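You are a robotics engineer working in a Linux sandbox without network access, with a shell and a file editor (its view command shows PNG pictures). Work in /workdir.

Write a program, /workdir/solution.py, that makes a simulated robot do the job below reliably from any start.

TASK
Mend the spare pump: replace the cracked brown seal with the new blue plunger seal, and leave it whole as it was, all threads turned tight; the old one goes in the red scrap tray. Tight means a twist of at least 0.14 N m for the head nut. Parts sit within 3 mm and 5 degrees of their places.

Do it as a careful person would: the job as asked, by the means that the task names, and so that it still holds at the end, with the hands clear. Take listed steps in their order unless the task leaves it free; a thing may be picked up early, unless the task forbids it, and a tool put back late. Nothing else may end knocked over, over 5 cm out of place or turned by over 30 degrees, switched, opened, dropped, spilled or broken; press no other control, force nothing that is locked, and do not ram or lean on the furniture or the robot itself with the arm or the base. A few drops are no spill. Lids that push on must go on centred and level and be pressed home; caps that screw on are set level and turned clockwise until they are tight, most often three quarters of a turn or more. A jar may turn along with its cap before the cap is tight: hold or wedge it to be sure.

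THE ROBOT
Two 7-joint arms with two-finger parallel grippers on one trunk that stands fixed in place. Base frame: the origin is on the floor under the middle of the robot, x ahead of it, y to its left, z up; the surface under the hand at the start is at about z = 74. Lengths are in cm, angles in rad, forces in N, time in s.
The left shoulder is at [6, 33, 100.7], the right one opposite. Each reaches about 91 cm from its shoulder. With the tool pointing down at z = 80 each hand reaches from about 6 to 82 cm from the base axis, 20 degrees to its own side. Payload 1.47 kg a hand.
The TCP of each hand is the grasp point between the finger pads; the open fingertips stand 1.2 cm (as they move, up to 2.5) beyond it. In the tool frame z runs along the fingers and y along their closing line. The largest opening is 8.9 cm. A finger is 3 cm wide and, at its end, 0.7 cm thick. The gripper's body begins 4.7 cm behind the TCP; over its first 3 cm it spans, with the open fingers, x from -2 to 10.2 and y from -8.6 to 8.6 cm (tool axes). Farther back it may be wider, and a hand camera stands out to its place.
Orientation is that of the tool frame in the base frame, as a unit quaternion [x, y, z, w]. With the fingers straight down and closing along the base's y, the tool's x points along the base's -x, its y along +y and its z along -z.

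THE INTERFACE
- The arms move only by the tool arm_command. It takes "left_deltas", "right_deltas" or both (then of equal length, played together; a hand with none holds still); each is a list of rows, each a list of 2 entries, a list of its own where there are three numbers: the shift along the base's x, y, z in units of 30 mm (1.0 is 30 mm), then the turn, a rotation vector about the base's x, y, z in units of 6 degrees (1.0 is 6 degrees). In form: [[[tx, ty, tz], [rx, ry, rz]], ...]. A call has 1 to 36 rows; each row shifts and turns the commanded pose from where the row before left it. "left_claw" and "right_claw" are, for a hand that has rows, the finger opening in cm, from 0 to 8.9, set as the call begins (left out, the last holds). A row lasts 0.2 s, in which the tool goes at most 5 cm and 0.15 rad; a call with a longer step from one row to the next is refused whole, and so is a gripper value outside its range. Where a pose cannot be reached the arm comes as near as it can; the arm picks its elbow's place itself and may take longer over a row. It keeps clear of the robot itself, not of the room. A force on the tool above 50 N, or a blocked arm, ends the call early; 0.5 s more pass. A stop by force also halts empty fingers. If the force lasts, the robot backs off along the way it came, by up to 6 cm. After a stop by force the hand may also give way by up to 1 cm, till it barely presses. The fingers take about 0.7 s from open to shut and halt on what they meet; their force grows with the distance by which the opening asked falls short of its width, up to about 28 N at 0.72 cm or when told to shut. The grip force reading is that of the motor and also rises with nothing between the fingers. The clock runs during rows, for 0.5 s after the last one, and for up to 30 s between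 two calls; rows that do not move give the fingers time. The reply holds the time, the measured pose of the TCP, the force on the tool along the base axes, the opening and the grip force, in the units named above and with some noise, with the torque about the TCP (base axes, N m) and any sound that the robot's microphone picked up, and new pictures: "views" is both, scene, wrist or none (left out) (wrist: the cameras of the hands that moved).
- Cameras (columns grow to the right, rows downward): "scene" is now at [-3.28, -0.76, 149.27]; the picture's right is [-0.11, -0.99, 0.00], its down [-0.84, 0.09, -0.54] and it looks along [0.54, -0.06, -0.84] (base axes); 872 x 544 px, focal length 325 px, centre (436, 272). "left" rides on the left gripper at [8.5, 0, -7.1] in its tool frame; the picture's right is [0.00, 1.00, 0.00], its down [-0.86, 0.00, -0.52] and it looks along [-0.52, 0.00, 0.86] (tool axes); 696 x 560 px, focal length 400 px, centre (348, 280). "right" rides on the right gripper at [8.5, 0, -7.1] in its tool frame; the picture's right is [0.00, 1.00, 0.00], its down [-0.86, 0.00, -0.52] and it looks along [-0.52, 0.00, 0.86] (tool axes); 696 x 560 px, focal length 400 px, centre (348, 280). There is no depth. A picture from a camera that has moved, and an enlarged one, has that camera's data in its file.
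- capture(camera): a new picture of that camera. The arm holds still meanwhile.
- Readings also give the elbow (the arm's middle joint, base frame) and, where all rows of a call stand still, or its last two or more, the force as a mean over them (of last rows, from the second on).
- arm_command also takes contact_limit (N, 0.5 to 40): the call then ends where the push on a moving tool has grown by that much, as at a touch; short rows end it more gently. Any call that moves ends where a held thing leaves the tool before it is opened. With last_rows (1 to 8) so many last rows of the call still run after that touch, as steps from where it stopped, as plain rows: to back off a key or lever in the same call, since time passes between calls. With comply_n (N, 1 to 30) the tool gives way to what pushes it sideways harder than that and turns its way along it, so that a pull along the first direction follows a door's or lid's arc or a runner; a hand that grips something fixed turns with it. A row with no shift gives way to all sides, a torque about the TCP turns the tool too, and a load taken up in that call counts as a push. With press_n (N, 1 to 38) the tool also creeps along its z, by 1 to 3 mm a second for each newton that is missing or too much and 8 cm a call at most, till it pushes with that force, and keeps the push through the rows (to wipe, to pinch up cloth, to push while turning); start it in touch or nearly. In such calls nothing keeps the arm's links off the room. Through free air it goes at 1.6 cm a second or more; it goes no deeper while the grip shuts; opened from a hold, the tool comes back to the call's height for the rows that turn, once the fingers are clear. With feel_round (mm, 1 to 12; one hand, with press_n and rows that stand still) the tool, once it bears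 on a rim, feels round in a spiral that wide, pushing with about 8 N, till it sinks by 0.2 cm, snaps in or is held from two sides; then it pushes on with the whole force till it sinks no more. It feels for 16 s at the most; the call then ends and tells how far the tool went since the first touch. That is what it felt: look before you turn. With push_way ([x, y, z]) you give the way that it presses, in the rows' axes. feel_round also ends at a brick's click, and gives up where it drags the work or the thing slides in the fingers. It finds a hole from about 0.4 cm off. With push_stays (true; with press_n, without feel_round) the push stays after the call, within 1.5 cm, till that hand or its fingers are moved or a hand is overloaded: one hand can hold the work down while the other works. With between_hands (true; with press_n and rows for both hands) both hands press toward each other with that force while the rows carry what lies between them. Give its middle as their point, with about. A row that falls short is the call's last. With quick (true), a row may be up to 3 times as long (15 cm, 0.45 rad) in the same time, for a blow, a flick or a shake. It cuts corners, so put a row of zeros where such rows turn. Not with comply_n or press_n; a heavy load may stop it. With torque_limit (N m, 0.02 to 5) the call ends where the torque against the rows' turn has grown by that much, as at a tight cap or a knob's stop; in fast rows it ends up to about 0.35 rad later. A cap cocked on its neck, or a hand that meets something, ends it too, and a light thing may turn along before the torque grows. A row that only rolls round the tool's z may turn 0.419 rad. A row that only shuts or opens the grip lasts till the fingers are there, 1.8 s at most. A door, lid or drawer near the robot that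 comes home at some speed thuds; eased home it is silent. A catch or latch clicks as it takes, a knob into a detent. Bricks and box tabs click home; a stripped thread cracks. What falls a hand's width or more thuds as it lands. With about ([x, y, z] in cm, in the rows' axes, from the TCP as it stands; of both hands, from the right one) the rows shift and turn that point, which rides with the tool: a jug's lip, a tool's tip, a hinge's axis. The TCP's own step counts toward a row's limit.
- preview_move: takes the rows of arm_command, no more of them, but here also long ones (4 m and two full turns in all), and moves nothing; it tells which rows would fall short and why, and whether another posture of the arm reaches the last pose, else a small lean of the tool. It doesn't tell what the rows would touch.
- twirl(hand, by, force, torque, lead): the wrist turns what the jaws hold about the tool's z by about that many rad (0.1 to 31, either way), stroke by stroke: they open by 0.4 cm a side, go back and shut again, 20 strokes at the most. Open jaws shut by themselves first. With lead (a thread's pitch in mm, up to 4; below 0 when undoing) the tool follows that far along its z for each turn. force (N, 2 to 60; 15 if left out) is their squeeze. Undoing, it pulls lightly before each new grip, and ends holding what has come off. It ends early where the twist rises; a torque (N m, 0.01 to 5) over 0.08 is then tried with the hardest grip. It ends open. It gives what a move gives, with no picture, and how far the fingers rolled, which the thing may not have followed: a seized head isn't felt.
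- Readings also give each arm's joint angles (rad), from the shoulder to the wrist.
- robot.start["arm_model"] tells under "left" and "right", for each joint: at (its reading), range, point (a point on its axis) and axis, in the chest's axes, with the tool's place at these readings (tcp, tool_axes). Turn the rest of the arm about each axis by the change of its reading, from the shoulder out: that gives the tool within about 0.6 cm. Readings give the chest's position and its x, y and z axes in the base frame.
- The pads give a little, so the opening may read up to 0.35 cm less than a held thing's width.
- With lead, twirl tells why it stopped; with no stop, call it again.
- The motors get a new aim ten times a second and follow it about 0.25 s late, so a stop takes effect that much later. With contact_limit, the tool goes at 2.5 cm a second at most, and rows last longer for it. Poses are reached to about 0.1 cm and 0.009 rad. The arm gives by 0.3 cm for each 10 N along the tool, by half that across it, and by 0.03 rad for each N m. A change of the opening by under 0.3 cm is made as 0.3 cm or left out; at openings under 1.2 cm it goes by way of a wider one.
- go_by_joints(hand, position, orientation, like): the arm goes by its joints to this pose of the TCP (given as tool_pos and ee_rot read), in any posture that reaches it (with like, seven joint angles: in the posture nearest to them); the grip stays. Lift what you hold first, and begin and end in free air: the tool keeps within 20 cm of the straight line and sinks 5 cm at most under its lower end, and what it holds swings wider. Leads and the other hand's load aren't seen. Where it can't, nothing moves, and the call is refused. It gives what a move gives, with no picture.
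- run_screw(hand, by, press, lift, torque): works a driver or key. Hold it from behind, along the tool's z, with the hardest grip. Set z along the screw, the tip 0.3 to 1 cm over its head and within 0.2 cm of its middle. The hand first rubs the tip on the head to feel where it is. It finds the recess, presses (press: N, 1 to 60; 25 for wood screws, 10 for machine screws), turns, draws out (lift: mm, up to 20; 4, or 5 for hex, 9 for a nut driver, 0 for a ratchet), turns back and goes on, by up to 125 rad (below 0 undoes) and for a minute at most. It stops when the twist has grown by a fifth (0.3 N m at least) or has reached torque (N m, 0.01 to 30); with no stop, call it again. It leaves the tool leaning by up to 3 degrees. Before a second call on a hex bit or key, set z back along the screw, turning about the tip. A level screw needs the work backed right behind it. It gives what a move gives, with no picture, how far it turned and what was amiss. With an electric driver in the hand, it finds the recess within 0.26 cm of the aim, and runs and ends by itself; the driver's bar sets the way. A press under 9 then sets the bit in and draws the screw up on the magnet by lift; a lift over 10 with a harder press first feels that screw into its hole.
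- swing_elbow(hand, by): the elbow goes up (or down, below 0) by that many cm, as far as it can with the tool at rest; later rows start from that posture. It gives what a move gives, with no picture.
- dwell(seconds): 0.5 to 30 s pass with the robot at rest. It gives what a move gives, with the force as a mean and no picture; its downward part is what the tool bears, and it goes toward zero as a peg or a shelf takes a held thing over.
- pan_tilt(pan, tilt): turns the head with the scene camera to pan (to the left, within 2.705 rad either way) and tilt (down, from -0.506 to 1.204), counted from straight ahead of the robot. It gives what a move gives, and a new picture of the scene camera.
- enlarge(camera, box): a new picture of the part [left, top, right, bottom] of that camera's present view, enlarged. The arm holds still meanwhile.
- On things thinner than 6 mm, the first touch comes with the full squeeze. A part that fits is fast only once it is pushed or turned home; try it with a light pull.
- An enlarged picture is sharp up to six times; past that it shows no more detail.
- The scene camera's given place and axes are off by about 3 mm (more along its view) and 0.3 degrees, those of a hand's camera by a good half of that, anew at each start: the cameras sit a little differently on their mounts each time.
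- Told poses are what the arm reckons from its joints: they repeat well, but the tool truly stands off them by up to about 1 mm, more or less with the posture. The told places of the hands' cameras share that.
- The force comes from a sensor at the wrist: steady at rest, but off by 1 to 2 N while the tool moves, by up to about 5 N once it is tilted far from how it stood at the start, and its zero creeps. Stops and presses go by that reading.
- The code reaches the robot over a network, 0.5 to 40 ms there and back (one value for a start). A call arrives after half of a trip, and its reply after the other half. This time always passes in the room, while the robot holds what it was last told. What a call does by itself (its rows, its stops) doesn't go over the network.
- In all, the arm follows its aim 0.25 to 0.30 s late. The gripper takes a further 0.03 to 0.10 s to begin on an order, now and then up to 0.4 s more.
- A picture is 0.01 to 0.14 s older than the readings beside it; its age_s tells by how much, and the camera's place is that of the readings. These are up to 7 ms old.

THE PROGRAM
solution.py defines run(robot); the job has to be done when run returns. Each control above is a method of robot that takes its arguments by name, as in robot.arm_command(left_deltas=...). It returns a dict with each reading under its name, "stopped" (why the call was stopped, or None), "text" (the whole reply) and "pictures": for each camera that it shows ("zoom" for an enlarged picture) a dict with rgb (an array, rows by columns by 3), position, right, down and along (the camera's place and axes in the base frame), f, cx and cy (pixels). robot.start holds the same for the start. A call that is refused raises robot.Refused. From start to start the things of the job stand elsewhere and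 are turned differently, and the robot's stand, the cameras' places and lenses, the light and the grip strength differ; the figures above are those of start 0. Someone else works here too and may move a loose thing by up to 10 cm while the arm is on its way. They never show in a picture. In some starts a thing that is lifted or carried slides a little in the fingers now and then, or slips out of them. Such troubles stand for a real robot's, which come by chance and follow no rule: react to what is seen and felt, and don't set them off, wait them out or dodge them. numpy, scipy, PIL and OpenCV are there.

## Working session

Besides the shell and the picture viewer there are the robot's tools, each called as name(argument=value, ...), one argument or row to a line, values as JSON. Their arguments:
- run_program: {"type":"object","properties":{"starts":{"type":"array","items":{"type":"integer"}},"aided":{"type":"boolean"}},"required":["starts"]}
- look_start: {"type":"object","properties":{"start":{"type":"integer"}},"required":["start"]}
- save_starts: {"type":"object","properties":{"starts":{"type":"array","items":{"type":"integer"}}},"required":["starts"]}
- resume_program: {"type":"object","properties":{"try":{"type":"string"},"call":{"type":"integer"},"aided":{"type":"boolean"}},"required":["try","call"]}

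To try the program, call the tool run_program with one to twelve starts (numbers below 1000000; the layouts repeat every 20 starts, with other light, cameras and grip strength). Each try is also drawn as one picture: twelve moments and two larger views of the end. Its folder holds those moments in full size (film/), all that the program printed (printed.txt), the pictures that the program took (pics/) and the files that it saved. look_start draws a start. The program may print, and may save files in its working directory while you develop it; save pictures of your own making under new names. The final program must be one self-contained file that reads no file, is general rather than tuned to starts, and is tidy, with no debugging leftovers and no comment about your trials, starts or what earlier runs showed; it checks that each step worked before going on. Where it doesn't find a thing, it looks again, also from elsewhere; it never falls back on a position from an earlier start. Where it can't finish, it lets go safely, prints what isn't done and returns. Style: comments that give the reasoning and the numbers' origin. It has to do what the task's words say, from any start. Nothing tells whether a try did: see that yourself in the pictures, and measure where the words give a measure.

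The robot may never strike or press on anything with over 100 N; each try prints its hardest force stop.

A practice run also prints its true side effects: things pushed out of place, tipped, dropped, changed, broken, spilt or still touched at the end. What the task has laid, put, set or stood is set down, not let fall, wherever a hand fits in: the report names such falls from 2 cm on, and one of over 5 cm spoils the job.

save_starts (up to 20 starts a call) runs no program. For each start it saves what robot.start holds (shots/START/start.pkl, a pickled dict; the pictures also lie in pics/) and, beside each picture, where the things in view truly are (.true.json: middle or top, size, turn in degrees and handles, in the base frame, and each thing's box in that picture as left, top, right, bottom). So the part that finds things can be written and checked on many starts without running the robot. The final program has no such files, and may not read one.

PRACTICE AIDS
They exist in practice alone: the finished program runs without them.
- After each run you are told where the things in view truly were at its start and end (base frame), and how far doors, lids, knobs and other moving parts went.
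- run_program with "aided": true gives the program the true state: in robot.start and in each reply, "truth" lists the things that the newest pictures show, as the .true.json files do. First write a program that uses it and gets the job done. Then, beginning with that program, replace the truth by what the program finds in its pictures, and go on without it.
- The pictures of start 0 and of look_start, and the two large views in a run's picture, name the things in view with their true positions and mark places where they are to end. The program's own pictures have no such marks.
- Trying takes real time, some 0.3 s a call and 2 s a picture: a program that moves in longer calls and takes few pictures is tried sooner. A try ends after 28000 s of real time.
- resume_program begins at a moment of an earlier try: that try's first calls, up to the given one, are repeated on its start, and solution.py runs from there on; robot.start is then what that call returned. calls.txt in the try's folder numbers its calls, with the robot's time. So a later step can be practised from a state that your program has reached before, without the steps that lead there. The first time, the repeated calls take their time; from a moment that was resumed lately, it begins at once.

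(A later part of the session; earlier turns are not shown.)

```bash
cd /workdir && cat src/p3_things.py src/p4_hand.py
```

```text
# -------------------------------------------------------------------------------- the things
# Sizes were measured in the hand cameras' pictures. Each model has its origin in the middle of
# its foot and its length along x.

DECK = 7.8           # top of the crankcase over the table; seals and seal case stand on it
PLUNGERS = (-2.1, 2.1)
PLUNGER_TOP = 1.9    # over the deck, as are the next two
HEAD_TOP = 5.2
STUD_TOP = 6.5
STUDS = (-5.6, 5.6)
THREAD = 0.75        # a nut rises this far from its seat before it is free
PITCH = 1.25         # mm
HANDLE = 9.5         # middle of the wrench's handle over the mouth of its socket
STAND_FLOOR, STAND_TOP = 0.35, 2.75
TRAY_FLOOR = 0.4


def is_blue(r, g, b):
    return (b > 0.43) & (r < 0.27)


def is_red(r, g, b):
    return (r > 0.5) & (g < 0.25)


def is_brown(r, g, b):
    return (r > 0.41) & (g > 0.25) & (b < 0.29)


def is_brass(r, g, b):
    return (b < 0.24) & (g > 0.34)


def is_steel(r, g, b):
    return np.maximum(abs(r - 1 / 3), abs(b - 1 / 3)) < 0.06


class Thing:
    """Something on the bench, and where it was last seen.

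    `size` is its length, width and height, `period` the turn after which it looks the same (0 if
    round). `skin` are points on it that have its `colour`. `columns` are the blocks that a hand
    has to keep off: x, y, length, width and top.
    """

    def __init__(self, name, shape, size, period, colour=None, skin=None, columns=None):
        self.name, self.shape, self.size, self.period = name, shape, np.array(size), period
        self.colour, self.skin = colour, skin
        self.squeeze, self.held_shape = 0.0, shape  # the opening to ask for to hold it, and its shape then
        self.columns = columns or [(0, 0, *size)]
        self.small = max(size) < 3
        self.centre = UP * size[2] / 2
        self.corners = np.concatenate([part.corners for part in shape])
        self.pose = None

    @property
    def middle(self):
        return self.pose.place(self.centre)

    def postures(self, foot):
        """The ways it can rest on a point. The steps move its ends by a few pixels."""
        step = min(15, 60 / self.size[0])
        poses = [Pose(foot, turn(yaw)) for yaw in np.arange(0, self.period or 1, step)]
        if self.small:
            lying = [turn(yaw, 90) for yaw in range(0, 180, 15)]
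            poses += [Pose(foot + UP * self.size[0] / 2 - R @ self.centre, R) for R in lying]
        return poses

    def has_colour(self, view, pose):
        if self.colour is None:
            return True
        skin = pose.place(self.skin)
        rgb = sample(view.smooth, view.project(skin[view.shows(skin)]))
        return len(rgb) > 0 and np.mean(self.colour(*view.shares(rgb))) > 0.5


def new_nut():
    shape = [prism(ring(0.758, 0, sides=6), 0, 1.6, [ring(0.42, 0)])]
    return Thing('a head nut', shape, (1.31, 1.31, 1.6), 60, is_steel, ring(0.5, 1.2))


def seal_shape(stretch=(1, 1, 1)):
    return [Solid(ring(1.08, 0) * stretch, ring(1.08, 1.08) * stretch, rims=[ring(0.64, z) * stretch for z in (0, 1.08)])]


def new_seal(name, colour):
    return Thing(name, seal_shape(), (2.15, 2.15, 1.1), 0, colour, ring(0.85, 0.9))


def new_stack():
    """The seal case with the brass head on it; the valves between them stay in when both are lifted."""
    shape = [prism(oblong(13.56, 4.24, 0.37, 0), 0, 3.2),
             prism(oblong(13.24, 3.19, 0.3, 0), 3.2, HEAD_TOP, [ring(0.49, 0, (x, 0)) for x in STUDS])]
    shape += [Solid(ring(1.015, HEAD_TOP, (x, 0), 6), ring(1.015, HEAD_TOP + 0.43, (x, 0), 6)) for x in PLUNGERS]
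    return Thing('the head with the seal case', shape, (13.6, 4.2, HEAD_TOP), 180, is_brass,
                 oblong(9, 2, 0.9, HEAD_TOP), [(0, 0, 13.6, 4.2, HEAD_TOP), (0, 0, 6.2, 2, HEAD_TOP + 0.5)])


def new_pump(stack):
    """Base plate, crankcase and motor, as first seen: with the stack on it."""
    motor = Solid(*[ring(4.43, x, (0, 5.43))[:, [2, 0, 1]] for x in (11, 23.6)])
    shape = [prism(oblong(33.5, 12.3, 0.1, 0, (7.75, 0)), 0, 0.65), prism(oblong(15.2, 7.7, 0.8, 0), 0.65, DECK), motor]
    shape += [Solid(part.corners + UP * DECK) for part in stack.shape[:2]]
    columns = [(7.75, 0, 33.5, 12.3, 0.65), (0, 0, 15.2, 8, DECK), (15.7, 0, 16, 8.9, 10)]
    columns += [(x, 0, 0.8, 0.8, DECK + STUD_TOP) for x in STUDS]
    columns += [(x, 0, 2.2, 2.2, DECK + PLUNGER_TOP) for x in PLUNGERS]
    return Thing('the pump', shape, (15, 12, 13), 360, is_brass, stack.skin + UP * DECK, columns)


def new_tray():
    rim = oblong(12, 10, 0.78, 2.45)
    shape = [Solid(oblong(12, 10, 0.78, 0), rim, rims=[rim])]
    walls = [(x, 0, 0.5, 10, 2.6) for x in (-5.75, 5.75)] + [(0, y, 12, 0.5, 2.6) for y in (-4.75, 4.75)]
    return Thing('the red scrap tray', shape, (12, 10, 2.6), 180, is_red, oblong(10, 8, 3, 1.5),
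                 [(0, 0, 12, 10, TRAY_FLOOR)] + walls)


def new_wrench():
    rounding = [(0.37 * (1 - math.cos(a)), 0.37 * (1 - math.sin(a))) for a in np.radians([0, 30, 60, 90])]
    handle = [oblong(7.87 - 2 * inward, 1.57 - 2 * inward, 0.371 - inward, HANDLE + side * (0.785 - lower))
              for side in (1, -1) for inward, lower in rounding]
    shape = [Solid(*handle), Solid(ring(0.55, HANDLE - 2.1), ring(0.72, HANDLE - 0.7)),
             Solid(ring(0.49, 3), ring(0.49, HANDLE - 2)), Solid(ring(1.07, 0), ring(1.07, 2.2), ring(0.49, 3.05))]
    return Thing('the tee wrench', shape, (8, 2.2, HANDLE + 0.8), 180, is_blue, oblong(6, 0.4, 0.1, HANDLE + 0.3))


def new_stand():
    return Thing('the wrench stand', [prism(oblong(6, 6, 0.2, 0), 0, STAND_TOP, [ring(1.18, 0)])], (6, 6, STAND_TOP), 90)


def new_leaflet():
    """An A3 board that leans back by 30 degrees on a prop; the origin is under its lower edge."""
    board = [np.array([[x, back + 15 * rise, 26.5 * rise] for x in (-21, 21) for rise in (0, 1)]) for back in (0, 0.3)]
    steps = [(0, (20 + y) / 2, 42, 20 - y, min(26.5, 1.8 * (y + 1))) for y in range(15)]
    return Thing('the leaflet', [Solid(*board)], (42, 20, 26.5), 360, columns=steps)


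PLUNGER_SHAPE = [Solid(ring(0.6, 0), ring(0.6, PLUNGER_TOP - 0.25), ring(0.45, PLUNGER_TOP))]

# The rubber pad and the steel tip of each wide-open finger, in the tool's frame.
FINGER_SHAPE = [Solid(*[oblong(length, width, corner, side * y, (tip - length / 2, 0.05))[:, [1, 2, 0]] for y in faces])
                for side in (1, -1)
                for length, width, corner, tip, faces in ((4.0, 2.935, 0.29, 1.095, (4.452, 4.567)),
                                                          (1.8, 3.416, 0.37, 1.071, (4.567, 5.048)))]


def box_points(low, high, spacing=1.0):
    """A grid of points over the faces of a box."""
    lines = [np.linspace(a, b, math.ceil(abs(b - a) / spacing) + 1) for a, b in zip(low, high)]
    grid = np.stack(np.meshgrid(*lines), -1).reshape(-1, 3)
    return grid[((grid == low) | (grid == high)).any(1)]


class Room:
    """The bench as upright blocks: what a hand has to keep off, and what a part can lie on."""

    def __init__(self, things):
        rows = []
        for thing in things:
            if thing.pose is not None and thing.small:
                rows.append([*thing.middle[:2], 0, *[max(thing.size) / 2] * 2, thing.middle[2] + max(thing.size) / 2])
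            elif thing.pose is not None:
                for x, y, length, width, top in thing.columns:
                    at = thing.pose.place([x, y, top])
                    rows.append([*at[:2], math.radians(thing.pose.yaw), length / 2, width / 2, at[2]])
        self.x, self.y, self.yaw, self.half_length, self.half_width, self.top = np.reshape(rows, (-1, 6)).T

    def _beside(self, points):
        """The level distance from each point to each block."""
        dx, dy = points[:, :1] - self.x, points[:, 1:2] - self.y
        c, s = np.cos(self.yaw), np.sin(self.yaw)
        return np.hypot((abs(c * dx + s * dy) - self.half_length).clip(0), (abs(c * dy - s * dx) - self.half_width).clip(0))

    def floor(self, points, margin=0.0):
        """The height of what is under each point, or within `margin` of being so."""
        return np.where(self._beside(np.atleast_2d(points)) <= margin, self.top, TABLE).max(1, initial=TABLE)

    def gap(self, points, level):
        """How near the points come to any block that stands out over a level."""
        gaps = np.hypot(self._beside(points), (points[:, 2:] - self.top).clip(0))
        return gaps[:, self.top > level + 0.1].min(initial=99)

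    def hides(self, point, eye):
        sight = point + np.linspace(0, 1, 200)[:, None] * (eye - point)
        return (self.floor(sight) > sight[:, 2] + 0.5).any()


LEVEL_PLAY = (0.3, 0.3, 0.005, 0.01, 0.01, 8)  # of a thing that rests on something level


def settle(view, thing, poses, radius):
    """Fit a resting thing near one of the poses; None if it isn't there."""
    rough = scan(view, thing.shape, poses, radius)
    if rough.match < 0.2:
        return None
    pose = fit(view, thing.shape, rough, LEVEL_PLAY, pivot=rough.place(thing.centre))
    return pose if pose.match > 0.45 and thing.has_colour(view, pose) else None


def search(view, thing, room, near, within):
    """Look for a thing all over a picture, no farther than `within` from the point `near`."""
    if thing.colour is is_steel:
        marks = specks(view, max(thing.size) / view.pixel_size(near))
    else:
        marks = patches(view, thing.colour)
    rise = thing.skin[0, 2]
    levels = {TABLE, *room.top[room.half_width > 1.5]} if thing.small else {TABLE}
    seeds = []
    for (pixel, extent), level in itertools.product(marks, levels):
        foot = view.on_level(pixel, level + rise) - UP * rise
        skin = foot + UP * rise
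        if norm((foot - near)[:2]) < within and 0.4 < extent * view.pixel_size(skin) / max(thing.size) < 2:
            if not thing.small or (room.floor(foot)[0] == level and not room.hides(skin, view.camera.at)):
                seeds.append(foot)
    seeds.sort(key=lambda foot: norm((foot - near)[:2]))
    found = [settle(view, thing, thing.postures(foot), 0.9 if thing.small else 3) for foot in seeds[:25]]
    return max(filter(None, found), key=lambda pose: pose.match, default=None)


# --------------------------------------------------------------------------------- the hands

STILL = [[0, 0, 0], [0, 0, 0]]
WIDE = 8.9


def fingertips(opening):
    """How far the fingertips stand beyond the TCP; felt out against the table."""
    return np.interp(opening, (0, 1.3, 2.2, 3.2, 4.2, 6, WIDE), (2.43, 2.52, 2.52, 2.47, 2.39, 2.11, 1.21))


def finger_boxes(opening):
    """Each finger's tip and the link behind it, as opposite corners in the tool's frame."""
    tip, inner = fingertips(opening), opening / 2
    return [((-width, side * inner, tip - near), (width, side * (inner + thick), tip - far))
            for side in (1, -1) for width, thick, near, far in ((1.75, 0.75, 0, 2), (2, 2.8, 2, 4.2))]


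def hand_points(opening):
    """Points all over the hand: fingers, knuckles, camera and wrist."""
    span = min(opening / 2 + 4.8, 8.6)
    boxes = finger_boxes(opening) + [((-2.1, -span, -8), (2.1, span, fingertips(opening) - 4.2)),
                                     ((2, -2.3, -12), (10.2, 2.3, -4.7))]
    return np.concatenate([box_points(*box) for box in boxes] + [ring(5.5, z) for z in range(-26, -7, 2)])


class Hand:
    """One arm with its gripper and camera.

    Rows add to the commanded pose, which no reading shows, and each landing scatters about it by
    0.3 mm. So `aim` and `angles` keep that pose by adding up the rows, and only lean on the readings.
    """

    def __init__(self, robot, side):
        self.robot, self.side, self.sign = robot, side, 1 if side == 'left' else -1
        self.shoulder = np.array([6, 33 * self.sign, 100.7])
        self.home = np.array([25.0, 45 * self.sign, 110]), np.array([180.0 - 120 * self.sign, 0, 0])
        self.readings = dict(robot.start)
        self.aim, self.angles = self.tool.at, angles_of(self.tool.R, self._wrist_yaw())
        self.load = self.hold = None  # the held thing, and its pose in the tool's frame
        self.sight = None  # a view with the camera's pose in the tool's frame

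    def _read(self, name):
        return np.array(self.readings[f'{self.side}_{name}'], float)

    @property
    def tool(self):
        return Pose(self._read('tool_pos'), Rotation.from_quat(self._read('ee_rot')).as_matrix())

    @property
    def held(self):
        return self.tool.carrying(self.hold)

    @property
    def force(self):
        return self._read('contact_force')

    @property
    def opening(self):
        return float(self._read('opening'))

    def twist_about(self, tip):
        """The torque about the vertical through a point of the tool (N m)."""
        return (self._read('wrist_torque') - np.cross(self.tool.R @ tip / 100, self.force))[2]

    def facing(self, at):
        """The yaw that has the last joint in mid-range at a place; it turns 180 either way from there."""
        return 180 + math.degrees(math.atan2(*(at - self.shoulder)[1::-1]))

    def _wrist_yaw(self):
        return self.facing(self.tool.at) + self.sign * math.degrees(self._read('joint angles')[6])

    def slack(self, at, angles=ORIGIN):
        """How much farther the arm could stretch. The three lengths are those of the arm's model."""
        wrist = at - 24.7 * attitude(angles)[:, 2] - self.shoulder
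        return 64.8 - math.hypot(norm(wrist[:2]) - 7.6, wrist[2])

    def reaches(self, *places):
        return all(self.slack(at) > 0.7 for at in places)

    def _call(self, control, **arguments):
        reply = getattr(self.robot, control)(**arguments)
        self.readings.update(reply)
        return reply['stopped'] or ''

    def _reckon(self):
        """Take over a reading that is off by more than a landing's scatter, else a sixth of it."""
        miss, askew = self.tool.at - self.aim, angles_of(self.tool.R, self.angles[0]) - self.angles
        self.aim = self.aim + np.where(abs(miss) > 0.12, miss, miss / 6)
        self.angles = self.angles + np.where(abs(askew) > 0.8, askew, askew / 6)
        return norm(miss), norm(askew)

    def unwind(self):
        """Go home in the arm's plainest posture: elbow up, every joint far from its ends."""
        at, angles = self.home
        inward = (180 - self.facing(at)) * self.sign
        like = np.radians([inward, 0, 0, 115, 0, 75, self.sign * (angles[0] - self.facing(at))])
        self._call('go_by_joints', hand=self.side, position=at.tolist(), like=like.tolist(),
                   orientation=Rotation.from_matrix(attitude(angles)).as_quat().tolist())
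        self.aim, self.angles = at, angles
        self._reckon()

    def raise_elbow(self):
        self._call('swing_elbow', hand=self.side, by=40)

    def _falls_short(self, rows):
        return 'fall short' in self.robot.preview_move(**{self.side + '_deltas': rows})['text']

    def follow(self, points, angles, pace=3.0, touch=None, tip=ORIGIN):
        """Lead the tool's point `tip` along a path, `pace` cm a row. True if it met `touch` N on the way."""
        track = np.vstack([np.append(self.aim + attitude(self.angles) @ tip, self.angles), np.hstack([points, angles])])
        shift, swing = (norm(np.diff(part, axis=0), axis=1) for part in (track[:, :3], track[:, 3:]))
        # A row may turn 8.6 degrees at most.
        effort = np.cumsum([0, *np.maximum((shift + np.radians(swing) * norm(tip)) / pace, swing / 7.5) + 1e-6])
        marks = np.linspace(0, effort[-1], math.ceil(effort[-1]) + 1)
        track = np.column_stack([np.interp(marks, effort, column) for column in track.T])
        poses = [Pose(row[:3] - attitude(row[3:]) @ tip, attitude(row[3:])) for row in track]
        rows = [[((b.at - a.at) / 3).tolist(), (Rotation.from_matrix(b.R @ a.R.T).as_rotvec(degrees=True) / 6).tolist()]
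                for a, b in zip(poses, poses[1:])]
        for first in range(0, len(rows), 34):
            part = rows[first:first + 34]
            # An arm that falls short leaves its line without a stop, so ask first.
            if (shift.sum() > 1.5 or swing.sum() > 4) and self._falls_short(part):
                self.raise_elbow()
                if self._falls_short(part):
                    raise Trouble(f'the {self.side} hand cannot get there')
            options = {'contact_limit': touch} if touch else {}
            stopped = self._call('arm_command', **{self.side + '_deltas': part + [STILL] * (0 if touch else 2)}, **options)
            last = first + len(part)
            if stopped:
                last = min(range(first, last + 1), key=lambda k: norm(poses[k].at - self.tool.at) + norm(poses[k].R - self.tool.R))
            self.aim, self.angles = poses[last].at, track[last, 3:]
            miss, askew = self._reckon()
            if self.load and 'left the tool' in stopped:
                raise Dropped(f'{self.load.name} slipped out of the fingers')
            if stopped and touch:
                return True
            if stopped or miss > 0.8 or askew > 4:
                raise Trouble(f'the {self.side} hand was held up: {stopped or "it fell short"}')
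        return False

    def go(self, at, angles=None, **options):
        return self.follow([at], [self.angles if angles is None else angles], **options)

    def shift(self, step, **options):
        return self.go(self.aim + step, **options)

    def claw(self, opening):
        self._call('arm_command', **{self.side + '_deltas': [STILL], self.side + '_claw': float(opening)})

    def rest(self):
        self._call('dwell', seconds=0.5)

    def twirl(self, **options):
        """Spin a nut with the fingers; returns why it stopped."""
        stopped = self._call('twirl', hand=self.side, force=20, **options)
        self.angles = np.array([angles_of(self.tool.R, self._wrist_yaw())[0], *self.angles[1:]])
        self._reckon()
        return stopped

    def calibrate(self):
        """Find how the camera sits on its mount, from where it sees the wide-open fingers.

        Its told place is off by 2 mm or so, more than the parts' fits allow. Needs bare table below.
        """
        self.rest()
        picture = self.robot.capture(camera=self.side)['pictures'][self.side]
        view, tool = View(picture), self.tool
        eye, axes = view.camera.at, view.camera.R
        guesses = [Pose(tool.at + depth * axes[:, 2], tool.R) for depth in np.arange(-0.6, 0.61, 0.15)]
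        seen = fit(view, FINGER_SHAPE, scan(view, FINGER_SHAPE, guesses, 0.6, axes), (0.5, 0.5, 0.5, 0.17, 0.17, 0.17), axes, eye)
        self.sight = View(picture, cast_of(picture), seen.relative(view.camera))
        return seen.match > 0.4

    def look(self, points=None):
        """A view from the hand's camera, with empty fingers blanked out; enlarged on `points`, if given."""
        self.rest()
        tool = self.tool
        if points is None:
            picture = self.robot.capture(camera=self.side)['pictures'][self.side]
        else:
            picture = self.robot.enlarge(camera=self.side, box=box_around(self.sight, tool.local(points)))['pictures']['zoom']
        view = View(picture, self.sight.white, tool.carrying(self.sight.camera))
        if self.load is None:
            for box in finger_boxes(self.opening):
                view.hide(tool.place(box_points(*box, spacing=9)))
        return view


def box_around(view, points):
    """A part of the picture, of its own shape, that holds the points; a third of its width at least."""
    size, pixels = np.array(view.rgb.shape[1::-1]), view.project(points)
    half = size / 2 * np.clip(((np.ptp(pixels, axis=0) + 60) / size).max(), 1 / 3, 1)
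    middle = np.clip((pixels.min(0) + pixels.max(0)) / 2, half, size - half)
    return np.concatenate([middle - half, middle + half]).round().astype(int).tolist()
```

```bash
cd /workdir && cat src/p5_bench.py
```

```text
# ------------------------------------------------------------- finding, taking and setting down

HOVER = 6.5  # over a grip; the fingertips then clear every loose thing, wherever it has been moved


class Bench:
    """The things on the table, and the handling that is the same for all of them."""

    def __init__(self, robot):
        self.robot, self.hands = robot, [Hand(robot, 'left'), Hand(robot, 'right')]
        self.stack, self.nuts = new_stack(), [new_nut(), new_nut()]
        self.pump, self.tray, self.leaflet = new_pump(self.stack), new_tray(), new_leaflet()
        self.wrench, self.stand = new_wrench(), new_stand()
        self.old_seal = new_seal('the brown seal', is_brown)
        self.new_seal = new_seal('the blue seal', is_blue)
        # The new seal is soft: 2 mm under its width holds it with some 2 N and leaves it nearly round.
        self.new_seal.squeeze, self.new_seal.held_shape = 1.95, seal_shape((1.03, 0.91, 1))
        self.things = [self.pump, self.stack, *self.nuts, self.old_seal, self.new_seal,
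                       self.tray, self.wrench, self.stand, self.leaflet]
        self.white = None

    def room(self, without=None):
        left_out = [without] + [hand.load for hand in self.hands]
        return Room([thing for thing in self.things if thing not in left_out])

    def hand_for(self, *places):
        """The left hand if it reaches them all, as the pump's open end is on its side; else the right."""
        for hand in self.hands:
            if hand.reaches(*places):
                return hand
        raise Trouble('neither hand reaches')

    # ----- getting about

    def headroom(self, hand, at, angles, body):
        """The point, raised till hand and load pass over all that is within 2 cm of them."""
        points = body @ attitude(angles).T + at
        # A load goes low, where a slip does least harm; but a small one over the tray's rim.
        least = TABLE + (1.5 if hand.load is self.stack else 3.2)
        return at + UP * max(0, (np.maximum(self.room().floor(points, 2) + 1.5, least) - points[:, 2]).max())

    def travel(self, hand, at, angles, opening=None, stay_clear=False):
        """Go to a pose over whatever is in the way, with the other hand at home."""
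        for other in self.hands:
            if other is not hand:
                self.retire(other)
        if opening is not None and abs(hand.opening - opening) > 0.3:
            hand.claw(opening)
        body = hand_points(hand.opening)
        if hand.load:
            body = np.vstack([body, hand.hold.place(hand.load.corners)])
        path, turns = np.linspace(hand.aim, at, 41), np.linspace(hand.angles, angles, 41)
        if hand.load:
            path[1:-1, 2] = min(hand.aim[2], at[2])
        heights = np.array([self.headroom(hand, *station, body)[2] for station in zip(path, turns)])
        # One hump at most, with slopes gentle enough that the lagging arm doesn't cut their corners.
        heights = np.minimum(np.maximum.accumulate(heights), np.maximum.accumulate(heights[::-1])[::-1])
        way = np.linspace(0, norm((at - hand.aim)[:2]) + 0.15 * norm(angles - hand.angles), 41)
        path[:, 2] = (heights - 1.5 * abs(way - way[:, None])).max(1)
        if path[0, 2] > hand.aim[2] + 0.3:
            hand.go(path[0])
        hand.follow(path, turns)
        if path[-1, 2] > at[2] + 0.01 and not stay_clear:
            hand.go(at, pace=2)

    def retire(self, hand):
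        if norm(hand.aim - hand.home[0]) > 1:
            self.travel(hand, *hand.home)

    # ----- finding

    def scene(self, pan=0.0):
        picture = self.robot.pan_tilt(pan=pan, tilt=0.95)['pictures']['scene']
        if self.white is None:
            self.white = cast_of(picture)
        return View(picture, self.white)

    def survey(self):
        """Find everything before anything is taken apart, and check the hands' cameras."""
        for hand in self.hands:
            hand.unwind()
        ahead, pump = np.array([50, 0, TABLE]), self.pump
        for pan in (0.0, 0.35, -0.35):
            view = self.scene(pan)
            pump.pose = pump.pose or search(view, pump, self.room(), ahead, 50)
            if pump.pose is None:
                continue
            self.stack.pose = pump.pose.carrying(Pose(UP * DECK))
            behind = [pump.pose.carrying(Pose([x, 22, 0], turn(yaw))) for x in (-9, 9) for yaw in range(-30, 31, 3)]
            self.leaflet.pose = self.leaflet.pose or scan(view, self.leaflet.shape, behind, 14)
            for thing in (self.wrench, self.tray, self.new_seal):
                thing.pose = thing.pose or search(view, thing, self.room(), ahead, 50)
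            if self.wrench.pose and self.tray.pose:
                break
        else:
            raise Trouble('the pump, the wrench and the tray are not all in sight')
        self.stand.pose = self.wrench.pose
        for hand, beyond in zip(self.hands[::-1], (40, -20)):
            self.calibrate(hand, beyond)
        if self.new_seal.pose is None:
            self.hunt(self.new_seal)

    def calibrate(self, hand, beyond):
        """Over the bare table beyond the pump's end, looking outward; if need be, turned a little."""
        for aside in (0, 35, -35):
            angles = np.array([180 - (90 + aside) * hand.sign, 0, 0])
            self.travel(hand, self.pump.pose.place([beyond, -8, 14]), angles, WIDE, stay_clear=True)
            if hand.calibrate():
                return
        raise Trouble(f'the {hand.side} camera does not show its fingers')

    def see(self, view, thing, within=25):
        """Whether a view shows the thing, where it was or elsewhere; notes its pose if so."""
        near = thing.middle if thing.pose else self.pump.pose.at
        pose = None
        if thing.pose:
            foot = np.append(near[:2], self.room(thing).floor(near)[0] if thing.small else TABLE)
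            pose = settle(view, thing, thing.postures(foot), 1.3)
        pose = pose or search(view, thing, self.room(thing), near, within)
        if pose is None:
            return False
        if thing is self.stack and abs(wrap(pose.yaw - thing.pose.yaw)) > 90:
            pose.R = turn(180) @ pose.R  # its ends look alike, but are to go back as they were
        thing.pose = pose
        return True

    def peer(self, spot):
        """A hand's view of a spot on the table from 20 cm up, or from as near there as it gets."""
        at = np.append(spot[:2], TABLE + 20)
        hand = max(self.hands, key=lambda h: (h.load is not None, min(h.slack(at), 1), -norm(h.aim - at)))
        while hand.slack(at + UP * 4) < 1:
            at[:2] += (hand.shoulder - at)[:2] / norm((hand.shoulder - at)[:2])
        self.travel(hand, at, np.array([hand.facing(at), 0, 0]), None if hand.load else WIDE, stay_clear=True)
        return hand.look()

    def views_about(self, centre):
        """Ever farther views in search of something that was last at `centre`."""
        yield self.peer(centre)
        for hand in self.hands:
            if hand.load is None:
                self.retire(hand)
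        whole = self.scene()
        box = box_around(whole, centre + 15 * ring(1, 0, sides=8))
        yield View(self.robot.enlarge(camera='scene', box=box)['pictures']['zoom'], self.white)
        yield whole
        # The pump hides the strip behind it from the head.
        behind = self.pump.pose.place([[x, 6, 0] for x in (0, 18, -18, 36)])
        for spot in [*sorted(behind, key=lambda spot: norm(spot - centre)), *(centre + ring(13, 0, sides=4))]:
            yield self.peer(spot)

    def hunt(self, thing):
        centre = thing.middle if thing.pose else self.pump.pose.at
        if not any(self.see(view, thing, 60) for view in self.views_about(np.append(centre[:2], TABLE))):
            raise Trouble(f'{thing.name} is nowhere to be seen')

    # ----- taking

    def best_grip(self, thing, hands):
        """The hand, TCP and angles that take a resting thing with the most room about them."""
        pose, room, width = thing.pose, self.room(thing), thing.size[1]
        level = pose.place(thing.corners)[:, 2].min()
        lying = pose.tilt > 45
        if lying:
            first, step = math.degrees(math.atan2(pose.R[1, 2], pose.R[0, 2])), 180
        else:
            first, step = (pose.yaw + 30, 60) if thing.period == 60 else (pose.yaw, thing.period or 15)
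        body, options = hand_points(width + 2), []
        for hand, yaw, lean in itertools.product(hands, first + np.arange(-360, 540, step), (0, 12, 24, -12, -24)):
            if abs(yaw - hand.facing(pose.at)) > 145 or (lean and not thing.small):
                continue
            # A lying part, or one under a leaning hand, is taken by the corner of the fingers that
            # is, or will be, the lowest. The stack is taken higher, to keep them off the crankcase.
            angles = np.array([yaw, lean, 0])
            edge = 0.7 * np.sign(lean) if lean else -0.7 * lying
            at = thing.middle - attitude(angles) @ [edge, 0, fingertips(width) - 0.4]
            tips = at + np.array([[x, 0, fingertips(width)] for x in (-1.5, 1.5)]) @ attitude(angles).T
            at[2] += level + (0.23 if thing.small else 0.7) - tips[:, 2].min()
            gap = room.gap(body @ attitude(angles).T + at, level)
            if gap > 0.25 and hand.slack(at + UP * HOVER, angles) > 0.7:
                cost = abs(yaw - hand.angles[0]) / 600 + abs(yaw - hand.facing(at)) / 900 + (0.8 + abs(lean) / 100) * (lean != 0)
                options.append((min(gap, 1.5) - cost - hands.index(hand), hand, at, angles))
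        if not options:
            raise Trouble(f'there is no room to take {thing.name}')
        return max(options, key=lambda option: option[0])[1:]

    def grasp(self, hand, thing, at, angles):
        """Come straight down from above the thing, and shut on it."""
        hand.go(np.append(at[:2], hand.aim[2]), angles)
        if hand.go(at, pace=0.5, touch=5) and hand.aim[2] > at[2] + 0.3:
            raise Trouble(f'the fingers met something on the way to {thing.name}')
        self.shut_on(hand, thing)

    def shut_on(self, hand, thing, width=None):
        hand.claw(thing.squeeze)
        if not -0.45 < hand.opening - (width or thing.size[1]) < 0.35:
            raise Trouble(f'the fingers did not shut on {thing.name}')
        hand.load, hand.hold = thing, hand.tool.relative(thing.pose)
        if not thing.small:  # the pads have turned its flat sides to lie against them
            side = hand.hold.R[:, 1] * np.sign(hand.hold.R[1, 1])
            hand.hold.R = Rotation.from_rotvec(np.cross(side, [0, 1, 0])).as_matrix() @ hand.hold.R
        hand.hold.at[1] -= hand.hold.place(thing.centre)[1]  # and the jaws have centred it

    def lift(self, hand, height, limit=20):
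        """Raise the load straight up. A light grip reads the same with nothing in it, so that is looked at."""
        thing = hand.load
        if hand.shift(UP * height, pace=0.5, touch=limit):
            raise Trouble(f'{thing.name} has caught on something')
        if thing.squeeze and not thing.has_colour(hand.look(), hand.held):
            raise Dropped(f'{thing.name} is not in the fingers')

    def pick(self, thing, hands):
        """Take a loose thing from wherever it now lies; returns the hand that has it."""
        for _ in range(6):
            hand, at, angles = self.best_grip(thing, hands)
            self.travel(hand, at + UP * HOVER, angles, thing.size[1] + 2, stay_clear=True)
            if not self.see(hand.look(), thing):
                self.hunt(thing)
                continue
            taker, at, angles = self.best_grip(thing, hands)
            if taker is hand and norm((at - hand.aim)[:2]) < 1.3 and norm(angles - hand.angles) < 35:
                self.grasp(hand, thing, at, angles)
                self.lift(hand, 1.5)
                return hand
        raise Trouble(f'{thing.name} could not be taken')

    def take(self, thing, *places):
        """Take a thing upright, from straight above, in a hand that reaches the places.

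        Where the first grip cannot be such a one, the thing is set down in the open and taken again.
        """
        able = [hand for hand in self.hands if hand.reaches(*places)]
        for _ in range(4):
            hand = self.pick(thing, able + [hand for hand in self.hands if hand not in able])
            if hand in able and hand.hold.tilt < 5:
                return hand
            self.park(hand, hand if hand in able else self.hand_for(*places))
        raise Trouble(f'{thing.name} could not be taken squarely')

    # ----- setting down

    def resting_place(self, hand, spot, angles):
        """The TCP at which the load touches down on a spot."""
        held = Pose(ORIGIN, attitude(angles)).carrying(hand.hold)
        return spot - np.append(held.place(hand.load.centre)[:2], held.place(hand.load.corners)[:, 2].min())

    def set_down(self, hand, spot, angles):
        thing, at = hand.load, self.resting_place(hand, spot, angles)
        self.travel(hand, at + UP * 1.8, angles)
        hand.go(at - UP * 0.6, pace=0.15, touch=3 if thing.small else 6)
        self.release(hand, Pose(spot, turn(hand.held.yaw)))
        hand.shift(UP * HOVER)

    def release(self, hand, pose):
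        thing, hand.load = hand.load, None
        thing.pose = pose
        hand.claw(hand.opening + 1.6)

    def park(self, hand, taker=None):
        """Set the load down on the nearest open spot; upright, if it was lying, and in the taker's reach."""
        thing, room, pump = hand.load, self.room(), self.pump.pose
        # The hand can lean 65 degrees before its body meets the table; the part rocks upright from there.
        lean = -65 if thing.small and hand.hold.tilt > 85 else hand.angles[1]
        body = np.vstack([hand_points(thing.size[1] + 2), hand.hold.place(thing.corners)])
        # The table's front edge is 28 cm from the pump. Its open end is the emptiest part.
        spots = pump.place([[x, y, 0] for x in range(-36, 40, 3) for y in range(-21, 1, 3)])
        for spot in sorted(spots, key=lambda spot: norm((spot - hand.aim)[:2]) + 0.5 * pump.local(spot)[0]):
            if room.gap(spot[None], TABLE) < 5.5 or not (taker or hand).reaches(spot + UP * 10):
                continue
            facing = hand.facing(spot)
            handy = facing if lean < -30 else np.clip(hand.angles[0], facing - 90, facing + 90)
            for yaw in handy + np.array([0, 20, -20, 40, -40]):
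                angles = np.array([yaw, lean, 0])
                at = self.resting_place(hand, spot, angles)
                if hand.slack(at + UP * HOVER, angles) > 1 and room.gap(body @ attitude(angles).T + at, TABLE) > 2.5:
                    return self.set_down(hand, spot, angles)
        raise Trouble(f'there is no room to set {thing.name} down')
```

```bash
cd /workdir && cat src/p6_job.py
```

```text
# ----------------------------------------------------------------------------------- the job

FINGER_TIGHT = 0.1  # N m; the fingers slip on a nut from 0.13 N m on, short of what is asked
TIGHT = 0.33        # N m; the 0.14 that is asked, with room for the reading's scatter of 0.05
# Where to try again round a hole that was missed. The fits leave 0.8 mm or so all round.
OFFSETS = [*ring(0.1, 0, sides=6), *ring(0.2, 0, sides=12)]


class Job(Bench):
    """The repair, step by step. Each step begins by looking, so that it can be tried again."""

    def __init__(self, robot):
        super().__init__(robot)
        self.studs = self.plunger = None  # the nuts' seats, and the old seal's x on the pump

    def on_pump(self, x, height=0.0, yaw=0.0):
        return self.pump.pose.carrying(Pose([x, 0, DECK + height], turn(yaw)))

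    def slanted(self, hand):
        """Angles for work on the pump: the camera 30 degrees off its axis, so that no stud is in the way."""
        return np.array([180 + wrap(self.pump.pose.yaw + 90 - 120 * hand.sign), 0, 0])

    @property
    def fitter(self):
        return self.hand_for(*[self.on_pump(x, 12).at for x in STUDS])

    # ----- looking at the pump

    def stack_on_pump(self, seated=False):
        """The stack's pose if it is on the studs, else None."""
        hand, seat = self.fitter, self.on_pump(0)
        self.travel(hand, seat.at + UP * 12, self.slanted(hand) + [30 * hand.sign, 0, 0], WIDE)
        view = hand.look()
        guesses = [self.on_pump(0, height, yaw) for height in np.arange(0, 0.1 if seated else 2.1, 0.3) for yaw in (-2, -1, 0, 1, 2)]
        rough = scan(view, self.stack.shape, guesses, 1.5 if seated else 0.1)
        pose = fit(view, self.stack.shape, rough, LEVEL_PLAY if seated else (0.04, 0.04, 0.3, 1, 1, 0.3))
        return pose if pose.match > 0.35 and self.stack.has_colour(view, pose) else None

    def nut_on(self, k, seated=False):
        """The pose of the nut on a stud, else None.

        One picture cannot tell height from distance, so either the stud's place is taken as known,
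        or else that the nut is seated.
        """
        hand, seat = self.fitter, self.studs[k]
        self.travel(hand, seat.at + UP * 6, self.slanted(hand), 3)
        view, shape = hand.look(seat.place(ring(1.5, 1))), self.nuts[k].shape
        rises = [0] if seated else np.arange(0, 1.4, 0.1)
        guesses = [Pose(seat.at + UP * rise, turn(yaw)) for rise in rises for yaw in range(0, 60, 10)]
        rough = scan(view, shape, guesses, 0.4 if seated else 0.06)
        pose = fit(view, shape, rough, LEVEL_PLAY if seated else (0.03, 0.03, 0.3, 0.01, 0.01, 8))
        return pose if pose.match > 0.45 else None

    def plunger_view(self, hand, x):
        seat = self.on_pump(x)
        self.travel(hand, seat.at + UP * 9, self.slanted(hand), None if hand.load else 4.2)
        return hand.look(seat.place(ring(2, 1)))

    def seal_on(self, view, seal, x):
        """The pose of that seal if it is down on the plunger at x, else None."""
        pose = scan(view, seal.shape, [self.on_pump(x)], 0.25)
        if pose.match > 0.3 and seal.has_colour(view, pose):
            return fit(view, seal.shape, pose, LEVEL_PLAY)
        return None

    def measure_pump(self):
        pose = self.stack_on_pump(seated=True)
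        if pose is None:
            raise Trouble('the pump head is not to be seen from above')
        self.pump.pose = Pose(np.append(pose.at[:2], TABLE), turn(pose.yaw))
        self.stack.pose = self.on_pump(0)
        self.studs = [self.on_pump(x, HEAD_TOP) for x in STUDS]
        for k in (1, 0):
            pose = self.nut_on(k, seated=True)
            if pose is None:
                raise Trouble('a head nut is not to be seen')
            self.studs[k].at[:2] = pose.at[:2]

    # ----- fitting a held thing

    def check_hold(self, hand):
        """Look whether the load has slid in the fingers. Till it has, its pose as taken is the more exact."""
        thing, view = hand.load, hand.look()
        tool, held = hand.tool, hand.held
        if thing.small:
            pose = scan(view, thing.held_shape, [Pose(held.at, tool.R @ attitude(ORIGIN) @ turn(thing.period / 2))], 1, tool.R)
            if pose.match < 0.25 or norm(pose.at - held.at) > 0.28 or not thing.has_colour(view, pose):
                raise Trouble(f'{thing.name} has slid in the fingers')
            return
        # Between flat pads a thing can only slide along them and turn about the closing line.
        guesses = [tool.carrying(Pose(ORIGIN, turn(0, pitch))).carrying(hand.hold) for pitch in np.arange(-12, 12.1, 1)]
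        rough = scan(view, thing.shape, guesses, 1.2, tool.R[:, [0, 2, 1]])
        pose = fit(view, thing.shape, rough, (0.15, 0.02, 0.15, 0.1, 1.5, 0.1), tool.R, tool.at)
        if pose.match < 0.3:
            raise Trouble(f'{thing.name} is not to be made out in the fingers')
        if norm(pose.place(thing.corners) - held.place(thing.corners), axis=1).max() > 0.3:
            hand.hold = tool.relative(pose)

    def over(self, hand, goal, height, near_yaw=None):
        """The TCP and the angles that have the load `height` over its goal."""
        pose = Pose(goal.at + UP * height, goal.R).carrying(hand.hold.relative(Pose(ORIGIN)))
        return pose.at, angles_of(pose.R, hand.angles[0] if near_yaw is None else near_yaw)

    def line_up(self, hand, goal, height, near_yaw):
        self.travel(hand, *self.over(hand, goal, height, near_yaw))
        self.check_hold(hand)

    def line_up_small(self, hand, at, height):
        """The same for a nut or seal, whose turn is free; returns the goal."""
        angles = self.slanted(hand)
        goal = Pose(at, attitude(angles) @ hand.hold.R)
        self.line_up(hand, goal, height, angles[0])
        return goal

    def height_over(self, hand, goal):
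        return hand.held.at[2] - goal.at[2]

    def ease_down(self, hand, goal, rim, on_rim=None):
        """Lower the load to its goal, into a close fit that begins `rim` above that.

        Where it stands on the rim, it is raised and tried a little aside; `on_rim` may first measure
        the miss. Where it rubs farther in, the hand leans on it and gives way to the push from the side.
        """
        offsets = ([ORIGIN] if on_rim else []) + OFFSETS
        hand.go(*self.over(hand, goal, rim + 0.8), pace=0.5, touch=4)
        hand.rest()
        free = hand.force
        for _ in range(len(offsets) + 5):
            hand.shift(-UP * (self.height_over(hand, goal) + 0.25), pace=0.15, touch=4)
            height = self.height_over(hand, goal)
            if height < 0.27:
                return
            if height < rim - 0.3:
                hand.shift(-UP * 0.2)
                # The arm gives 0.015 cm for each N from the side.
                hand.shift(np.append(np.clip(0.03 * (hand.force - free)[:2], -0.1, 0.1), 0.2))
            elif offsets:
                if on_rim and offsets[0] is ORIGIN:
                    on_rim(height - rim)
                hand.shift(UP * 0.5, pace=0.5)
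                hand.go(*self.over(hand, Pose(goal.at + offsets.pop(0), goal.R), self.height_over(hand, goal)))
        raise Trouble(f'{hand.load.name} does not go down into its place')

    # ----- taking it apart

    def remove_nut(self, k):
        hand, nut = self.fitter, self.nuts[k]
        pose = self.nut_on(k)
        if pose is None:
            if nut.pose is None:
                raise Trouble('a head nut is not to be seen on its stud')
            return self.park(self.take(nut, self.studs[k].at + UP * HOVER))
        self.close_over(hand, nut, pose)
        for _ in range(6):
            stopped = hand.twirl(by=-31, lead=-PITCH)
            if 'come off' in stopped:
                break
            if 'nothing' in stopped:
                raise Trouble('the fingers lost the nut')
        else:
            raise Trouble('the nut does not come off')
        hand.load, hand.hold = nut, Pose([0, 0, fingertips(1.3) + 0.25], attitude(ORIGIN) @ turn(30))
        hand.shift(UP * 2.2, pace=0.5)
        hand.raise_elbow()
        self.park(hand)

    def close_over(self, hand, nut, pose):
        """Bring the open fingers down beside the flats of a nut on its stud."""
        nut.pose = pose
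        angles = hand.angles + [wrap(pose.yaw + 30 - hand.angles[0], 60), 0, 0]
        hand.go(np.append(pose.at[:2], hand.aim[2]), angles)
        at = pose.at + UP * (fingertips(1.3) + 0.23)
        if hand.go(at, pace=0.5, touch=5) and hand.aim[2] > at[2] + 0.3:
            raise Trouble('the fingers met something on the way to a nut')

    def remove_stack(self):
        hand, stack = self.fitter, self.stack
        pose = self.stack_on_pump()
        if pose is None:
            return self.hunt(stack)
        stack.pose = pose
        hand.claw(6.5)
        angles = np.array([hand.angles[0] + wrap(pose.yaw - hand.angles[0], 180), 0, 0])
        self.grasp(hand, stack, pose.at + UP * (fingertips(4.2) + 0.7), angles)
        # It weighs 10 N; much more than that means that it has caught on the studs.
        self.lift(hand, STUD_TOP + 1.8, 25)
        self.park(hand)

    def find_old_seal(self):
        for x in PLUNGERS[::-1]:
            self.old_seal.pose = self.seal_on(self.plunger_view(self.fitter, x), self.old_seal, x)
            if self.old_seal.pose:
                self.plunger = x
                return
        raise Trouble('neither plunger shows a brown seal')

    def pull_off(self, hand, seal, pose):
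        """From the place where `plunger_view` leaves the hand."""
        seal.pose = pose
        self.grasp(hand, seal, pose.at + UP * (fingertips(2.15) + 0.23), hand.angles)
        self.lift(hand, PLUNGER_TOP + 1)

    def scrap_old_seal(self):
        seal, tray, over = self.old_seal, self.tray, self.on_pump(self.plunger, 11).at
        hand = next((hand for hand in self.hands if hand.reaches(over, tray.middle + UP * 11)), self.fitter)
        pose = norm((seal.middle - over)[:2]) < 3 and self.seal_on(self.plunger_view(hand, self.plunger), seal, self.plunger)
        if pose:
            self.pull_off(hand, seal, pose)
        else:
            hand = self.take(seal, tray.middle + UP * 11)
        for _ in range(5):
            above = tray.middle + UP * 11
            if not hand.reaches(above):
                self.park(hand, self.hand_for(above))
                hand = self.take(seal, above)
            angles = np.array([np.clip(hand.angles[0], hand.facing(above) - 90, hand.facing(above) + 90), 0, 0])
            self.travel(hand, above - UP * 3, angles, stay_clear=True)
            if not self.see(hand.look(), tray):
                self.hunt(tray)
            elif norm((tray.middle - hand.aim)[:2]) < 3:
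                break
        self.set_down(hand, tray.pose.at + UP * TRAY_FLOOR, hand.angles)
        view = hand.look()
        if not (self.see(view, tray) and self.see(view, seal) and (abs(tray.pose.local(seal.middle)[:2]) < (5.5, 4.5)).all()):
            raise Trouble('the brown seal is not in the tray')

    # ----- putting it together

    def fit_new_seal(self):
        hand, seal, seat = self.fitter, self.new_seal, self.on_pump(self.plunger)
        if norm((seal.middle - seat.at)[:2]) > 1:
            hand = self.take(seal, seat.at + UP * 11)
            self.slip_over_plunger(hand, seat)
        view = self.plunger_view(hand, self.plunger)
        pose = self.seal_on(view, seal, self.plunger)
        if pose is None:
            cocked = Pose(seat.at + UP * (PLUNGER_TOP - 0.7))
            if not seal.has_colour(view, cocked):
                self.hunt(seal)
                raise Trouble('the blue seal has fallen off its plunger')
            # Pressed down askew it would only wedge, so it comes off again, in a firmer grip.
            light, seal.squeeze = seal.squeeze, 1.8
            try:
                self.pull_off(hand, seal, cocked)
            finally:
                seal.squeeze = light
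            raise Trouble('the blue seal has caught on the end of its plunger')
        # Press it home with a fingertip on each side of the plunger, and feel how high it stands.
        hand.go(pose.at + UP * (PLUNGER_TOP + 0.5 + fingertips(1.5)), pace=1)
        hand.claw(1.5)
        hand.go(pose.at + UP * (0.7 + fingertips(1.5)), pace=0.15, touch=8)
        proud = hand.tool.at[2] - fingertips(1.5) - seat.at[2] - seal.size[2]
        hand.shift(UP * 3, pace=1)
        if proud > 0.25:
            raise Trouble('the blue seal is not home on its plunger')
        seal.pose = pose

    def slip_over_plunger(self, hand, seat):
        """The bore leaves 0.4 mm all round, so the plunger is measured just as the seal was."""
        view = self.plunger_view(hand, self.plunger)
        plunger = fit(view, PLUNGER_SHAPE, scan(view, PLUNGER_SHAPE, [seat], 0.3), LEVEL_PLAY)
        if plunger.match < 0.35:
            raise Trouble('the bare plunger is not to be seen')
        goal = self.line_up_small(hand, plunger.at, PLUNGER_TOP + 1.6)
        hand.go(*self.over(hand, goal, PLUNGER_TOP + 0.3), pace=0.4)
        # The squeezed bore drags with up to 5 N, and the light grip may slide down the seal. Once it
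        # is over the plunger's end that does no harm: let go, it springs round and is loose.
        with contextlib.suppress(Dropped):
            hand.go(*self.over(hand, goal, 0.05), pace=0.15, touch=11)
        self.release(hand, seat)

    def replace_stack(self):
        stack, seat = self.stack, self.on_pump(0)
        if norm((stack.middle - seat.at)[:2]) < 3:
            pose = self.stack_on_pump()
            if pose and pose.at[2] - seat.at[2] < 0.15:
                return
            self.remove_stack()
        hand = self.take(stack, *[self.on_pump(x, 12).at for x in STUDS])
        self.line_up(hand, seat, STUD_TOP + 1.6, hand.facing(seat.at))
        self.ease_down(hand, seat, STUD_TOP)
        self.release(hand, seat)
        hand.shift(UP * HOVER)
        pose = self.stack_on_pump()
        if pose is None or norm(pose.at - seat.at) > 0.2:
            raise Trouble('the head is not down on its seat')

    def replace_nut(self, k):
        hand, nut, seat = self.fitter, self.nuts[k], self.studs[k]
        pose = norm((nut.middle - seat.at)[:2]) < 1.5 and self.nut_on(k)
        if pose:
            self.close_over(hand, nut, pose)
        else:
            hand = self.take(nut, *[self.on_pump(x, 12).at for x in STUDS])
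            rim = STUD_TOP - HEAD_TOP - THREAD
            self.ease_down(hand, self.line_up_small(hand, seat.at + UP * THREAD, rim + 1.6), rim)
            hand.load, nut.pose = None, seat
        for _ in range(5):
            if hand.twirl(by=31, lead=PITCH, torque=FINGER_TIGHT):
                break
        hand.claw(3)
        hand.shift(UP * 3.5, pace=1)
        hand.raise_elbow()
        pose = self.nut_on(k)
        if pose is None or pose.at[2] - seat.at[2] > 0.2:
            raise Trouble('a head nut has not run down')
        nut.pose = pose

    # ----- the wrench

    def find_wrench(self, hand):
        """Measure the stand and the wrench in it, which may lean by a degree or two; False if it is empty."""
        stand, wrench = self.stand, self.wrench
        self.travel(hand, stand.pose.at + UP * 19, np.array([180 + wrap(stand.pose.yaw + 90, 180), 0, 0]), WIDE)
        view = hand.look()
        pose = settle(view, stand, [Pose(stand.pose.at, turn(stand.pose.yaw + yaw)) for yaw in (-3, 0, 3)], 2)
        if pose is None:
            raise Trouble('the wrench stand is not to be seen')
        stand.pose = pose
        foot, handle = pose.at + UP * STAND_FLOOR, wrench.shape[:1]
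        rough = scan(view, handle, [Pose(foot, turn(pose.yaw + yaw)) for yaw in range(-30, 31, 3)], 0.5)
        seen = fit(view, handle, rough, LEVEL_PLAY)
        lean = Rotation.from_rotvec(np.cross(UP, seen.at - foot) / HANDLE).as_matrix()
        wrench.pose = Pose(foot, lean @ seen.R)
        return seen.match > 0.4 and wrench.has_colour(view, seen)

    def take_wrench(self, hand):
        """By the handle, with the hand leaning 40 degrees: upright it would not reach the far nut."""
        wrench = self.wrench
        if not self.find_wrench(hand):
            raise Trouble('the wrench is not in its stand')
        angles = np.array([90 + wrap(wrench.pose.yaw - 90, 180), 40, 0])
        along = attitude(angles)[:, 2]
        handle = wrench.pose.place(UP * HANDLE)
        # The jaws set it upright across the closing line, so they go over its foot.
        across = attitude(angles)[:, 1]
        handle -= across * ((handle - wrench.pose.at) @ across)
        self.travel(hand, handle - 6 * along, angles, 4)
        if hand.go(handle - along, pace=0.5, touch=5):
            raise Trouble('the fingers met something on the way to the wrench')
        self.shut_on(hand, wrench, 1.6)
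        self.lift(hand, STAND_TOP + 1)

    def find_socket(self, hand, sunk=0.0):
        """The wrench swivels a little between the pads; measure that at its socket.

        `sunk` is by how much the socket has been felt to hang lower than was thought.
        """
        view, socket = hand.look(), self.wrench.shape[2:]
        tool, held = hand.tool, hand.held
        held.at[2] -= sunk
        handle = Pose(held.place(UP * HANDLE), tool.R)
        guesses = [handle.carrying(Pose(ORIGIN, turn(0, pitch))).carrying(handle.relative(held)) for pitch in np.arange(-6, 6, 0.2)]
        pose = fit(view, socket, scan(view, socket, guesses, 0.1, tool.R[:, [1, 1]] / 2), (0.005, 0.05, 0.005, 0.01, 0.5, 0.01), tool.R, handle.at)
        hand.hold = tool.relative(pose if pose.match > 0.4 else held)

    def dock(self, hand, target, yaw, period, depth, rim):
        """Lower the socket over a nut or into the stand, in a turn that fits and leaves room to tighten."""
        def goal(at, yaw):
            ahead = hand.held.yaw - hand.angles[0]
            # Leaning so, the wrist turns freely between yaws of 20 and 100.
            return Pose(at + UP * depth, turn(ahead + 70 + wrap(yaw - ahead - 70, period)))

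        # From a little aside and back, this hand's camera sees the target past the socket.
        rough = goal(target.pose.at, yaw)
        aside = attitude([self.over(hand, rough, 0, 70)[1][0], 0, 0]) @ [1.5, 2.5, 0]
        self.line_up(hand, Pose(rough.at + aside, rough.R), rim + 1.7, 70)
        guesses = [Pose(target.pose.at, turn(target.pose.yaw + step)) for step in range(-12, 13, 6)]
        pose = settle(hand.look(), target, guesses, 0.5)
        if pose is None:
            raise Trouble(f'{target.name} is not to be seen from the wrench')
        self.find_socket(hand)
        exact = goal(pose.at, yaw + wrap(pose.yaw - target.pose.yaw, 60))
        hand.go(*self.over(hand, exact, rim + 1.7))
        self.ease_down(hand, exact, rim, lambda sunk: self.find_socket(hand, sunk))

    def tighten(self, k):
        hand, nut = self.hands[1], self.nuts[k]
        if hand.load is None:
            self.take_wrench(hand)
        for _ in range(3):
            self.dock(hand, nut, nut.pose.yaw, 60, 0, nut.size[2])
            hand.shift(UP * 0.15)
            tip = hand.hold.at
            free, socket, twist = hand.twist_about(tip), hand.aim + attitude(hand.angles) @ tip, 0
            while twist < TIGHT and hand.angles[0] > 22:
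                hand.go(socket, hand.angles - [4, 0, 0], tip=tip)
                twist = hand.twist_about(tip) - free
            nut.pose = Pose(nut.pose.at, turn(hand.held.yaw + 4))
            hand.go(socket, hand.angles + [4, 0, 0], tip=tip)  # within the socket's play, to free it
            self.lift(hand, nut.size[2] + 1.7)
            if twist >= TIGHT:
                return
        raise Trouble('the nut does not get tight')

    def return_wrench(self):
        hand = self.hands[1]
        if hand.load:
            self.dock(hand, self.stand, self.stand.pose.yaw, 180, STAND_FLOOR, STAND_TOP - STAND_FLOOR)
            self.release(hand, hand.held)
            hand.shift(-5 * attitude(hand.angles)[:, 2], pace=1)
        if not self.find_wrench(hand):
            raise Trouble('the wrench is not back in its stand')

    # ----- all of it

    def regroup(self, trouble):
        """After a mishap: note where a dropped thing fell, and get the hands empty and free of the work."""
        for hand in self.hands:
            thing = hand.load
            if thing and isinstance(trouble, Dropped):
                fallen, hand.load = hand.held, None
                thing.pose = Pose(np.append(fallen.at[:2], self.room(thing).floor(fallen.at)[0]), turn(fallen.yaw))
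            elif thing is self.wrench:
                self.return_wrench()
            elif thing:
                self.park(hand)
            elif norm(hand.aim - hand.home[0]) > 1:
                hand.claw(max(hand.opening, 3))
                hand.shift(UP * 3, pace=1)

    def insist(self, step, *arguments):
        trouble = None
        for _ in range(5):
            try:
                if trouble:
                    self.regroup(trouble)
                return step(*arguments)
            except Trouble as latest:
                trouble = latest
        raise trouble

    def leave(self):
        """Set down whatever is still held, if need be right where it is, and take the hands away."""
        for hand in self.hands:
            with contextlib.suppress(Trouble, self.robot.Refused):
                if hand.load:
                    self.park(hand)
            with contextlib.suppress(Trouble, self.robot.Refused):
                if hand.load:
                    hand.shift(UP * (TABLE - hand.held.at[2]), pace=0.3, touch=5)
                    self.release(hand, hand.held)
                self.retire(hand)

    def steps(self):
        return [('finding the things', self.survey), ('measuring the pump', self.measure_pump),
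                ('undoing the first nut', self.remove_nut, 0), ('undoing the second nut', self.remove_nut, 1),
                ('lifting the head off', self.remove_stack), ('finding the brown seal', self.find_old_seal),
                ('scrapping the brown seal', self.scrap_old_seal), ('fitting the blue seal', self.fit_new_seal),
                ('putting the head back', self.replace_stack),
                ('running the first nut down', self.replace_nut, 1), ('running the second nut down', self.replace_nut, 0),
                ('tightening the first nut', self.tighten, 1), ('tightening the second nut', self.tighten, 0),
                ('putting the wrench back', self.return_wrench)]


def run(robot):
    job = Job(robot)
    steps = job.steps()
    try:
        while steps:
            job.insist(*steps[0][1:])
            steps.pop(0)
        print('The pump is mended.')
    except (Trouble, robot.Refused) as trouble:
        print(f'Stopped, as {trouble}. Not done: ' + ', '.join(step[0] for step in steps) + '.')
    job.leave()
```

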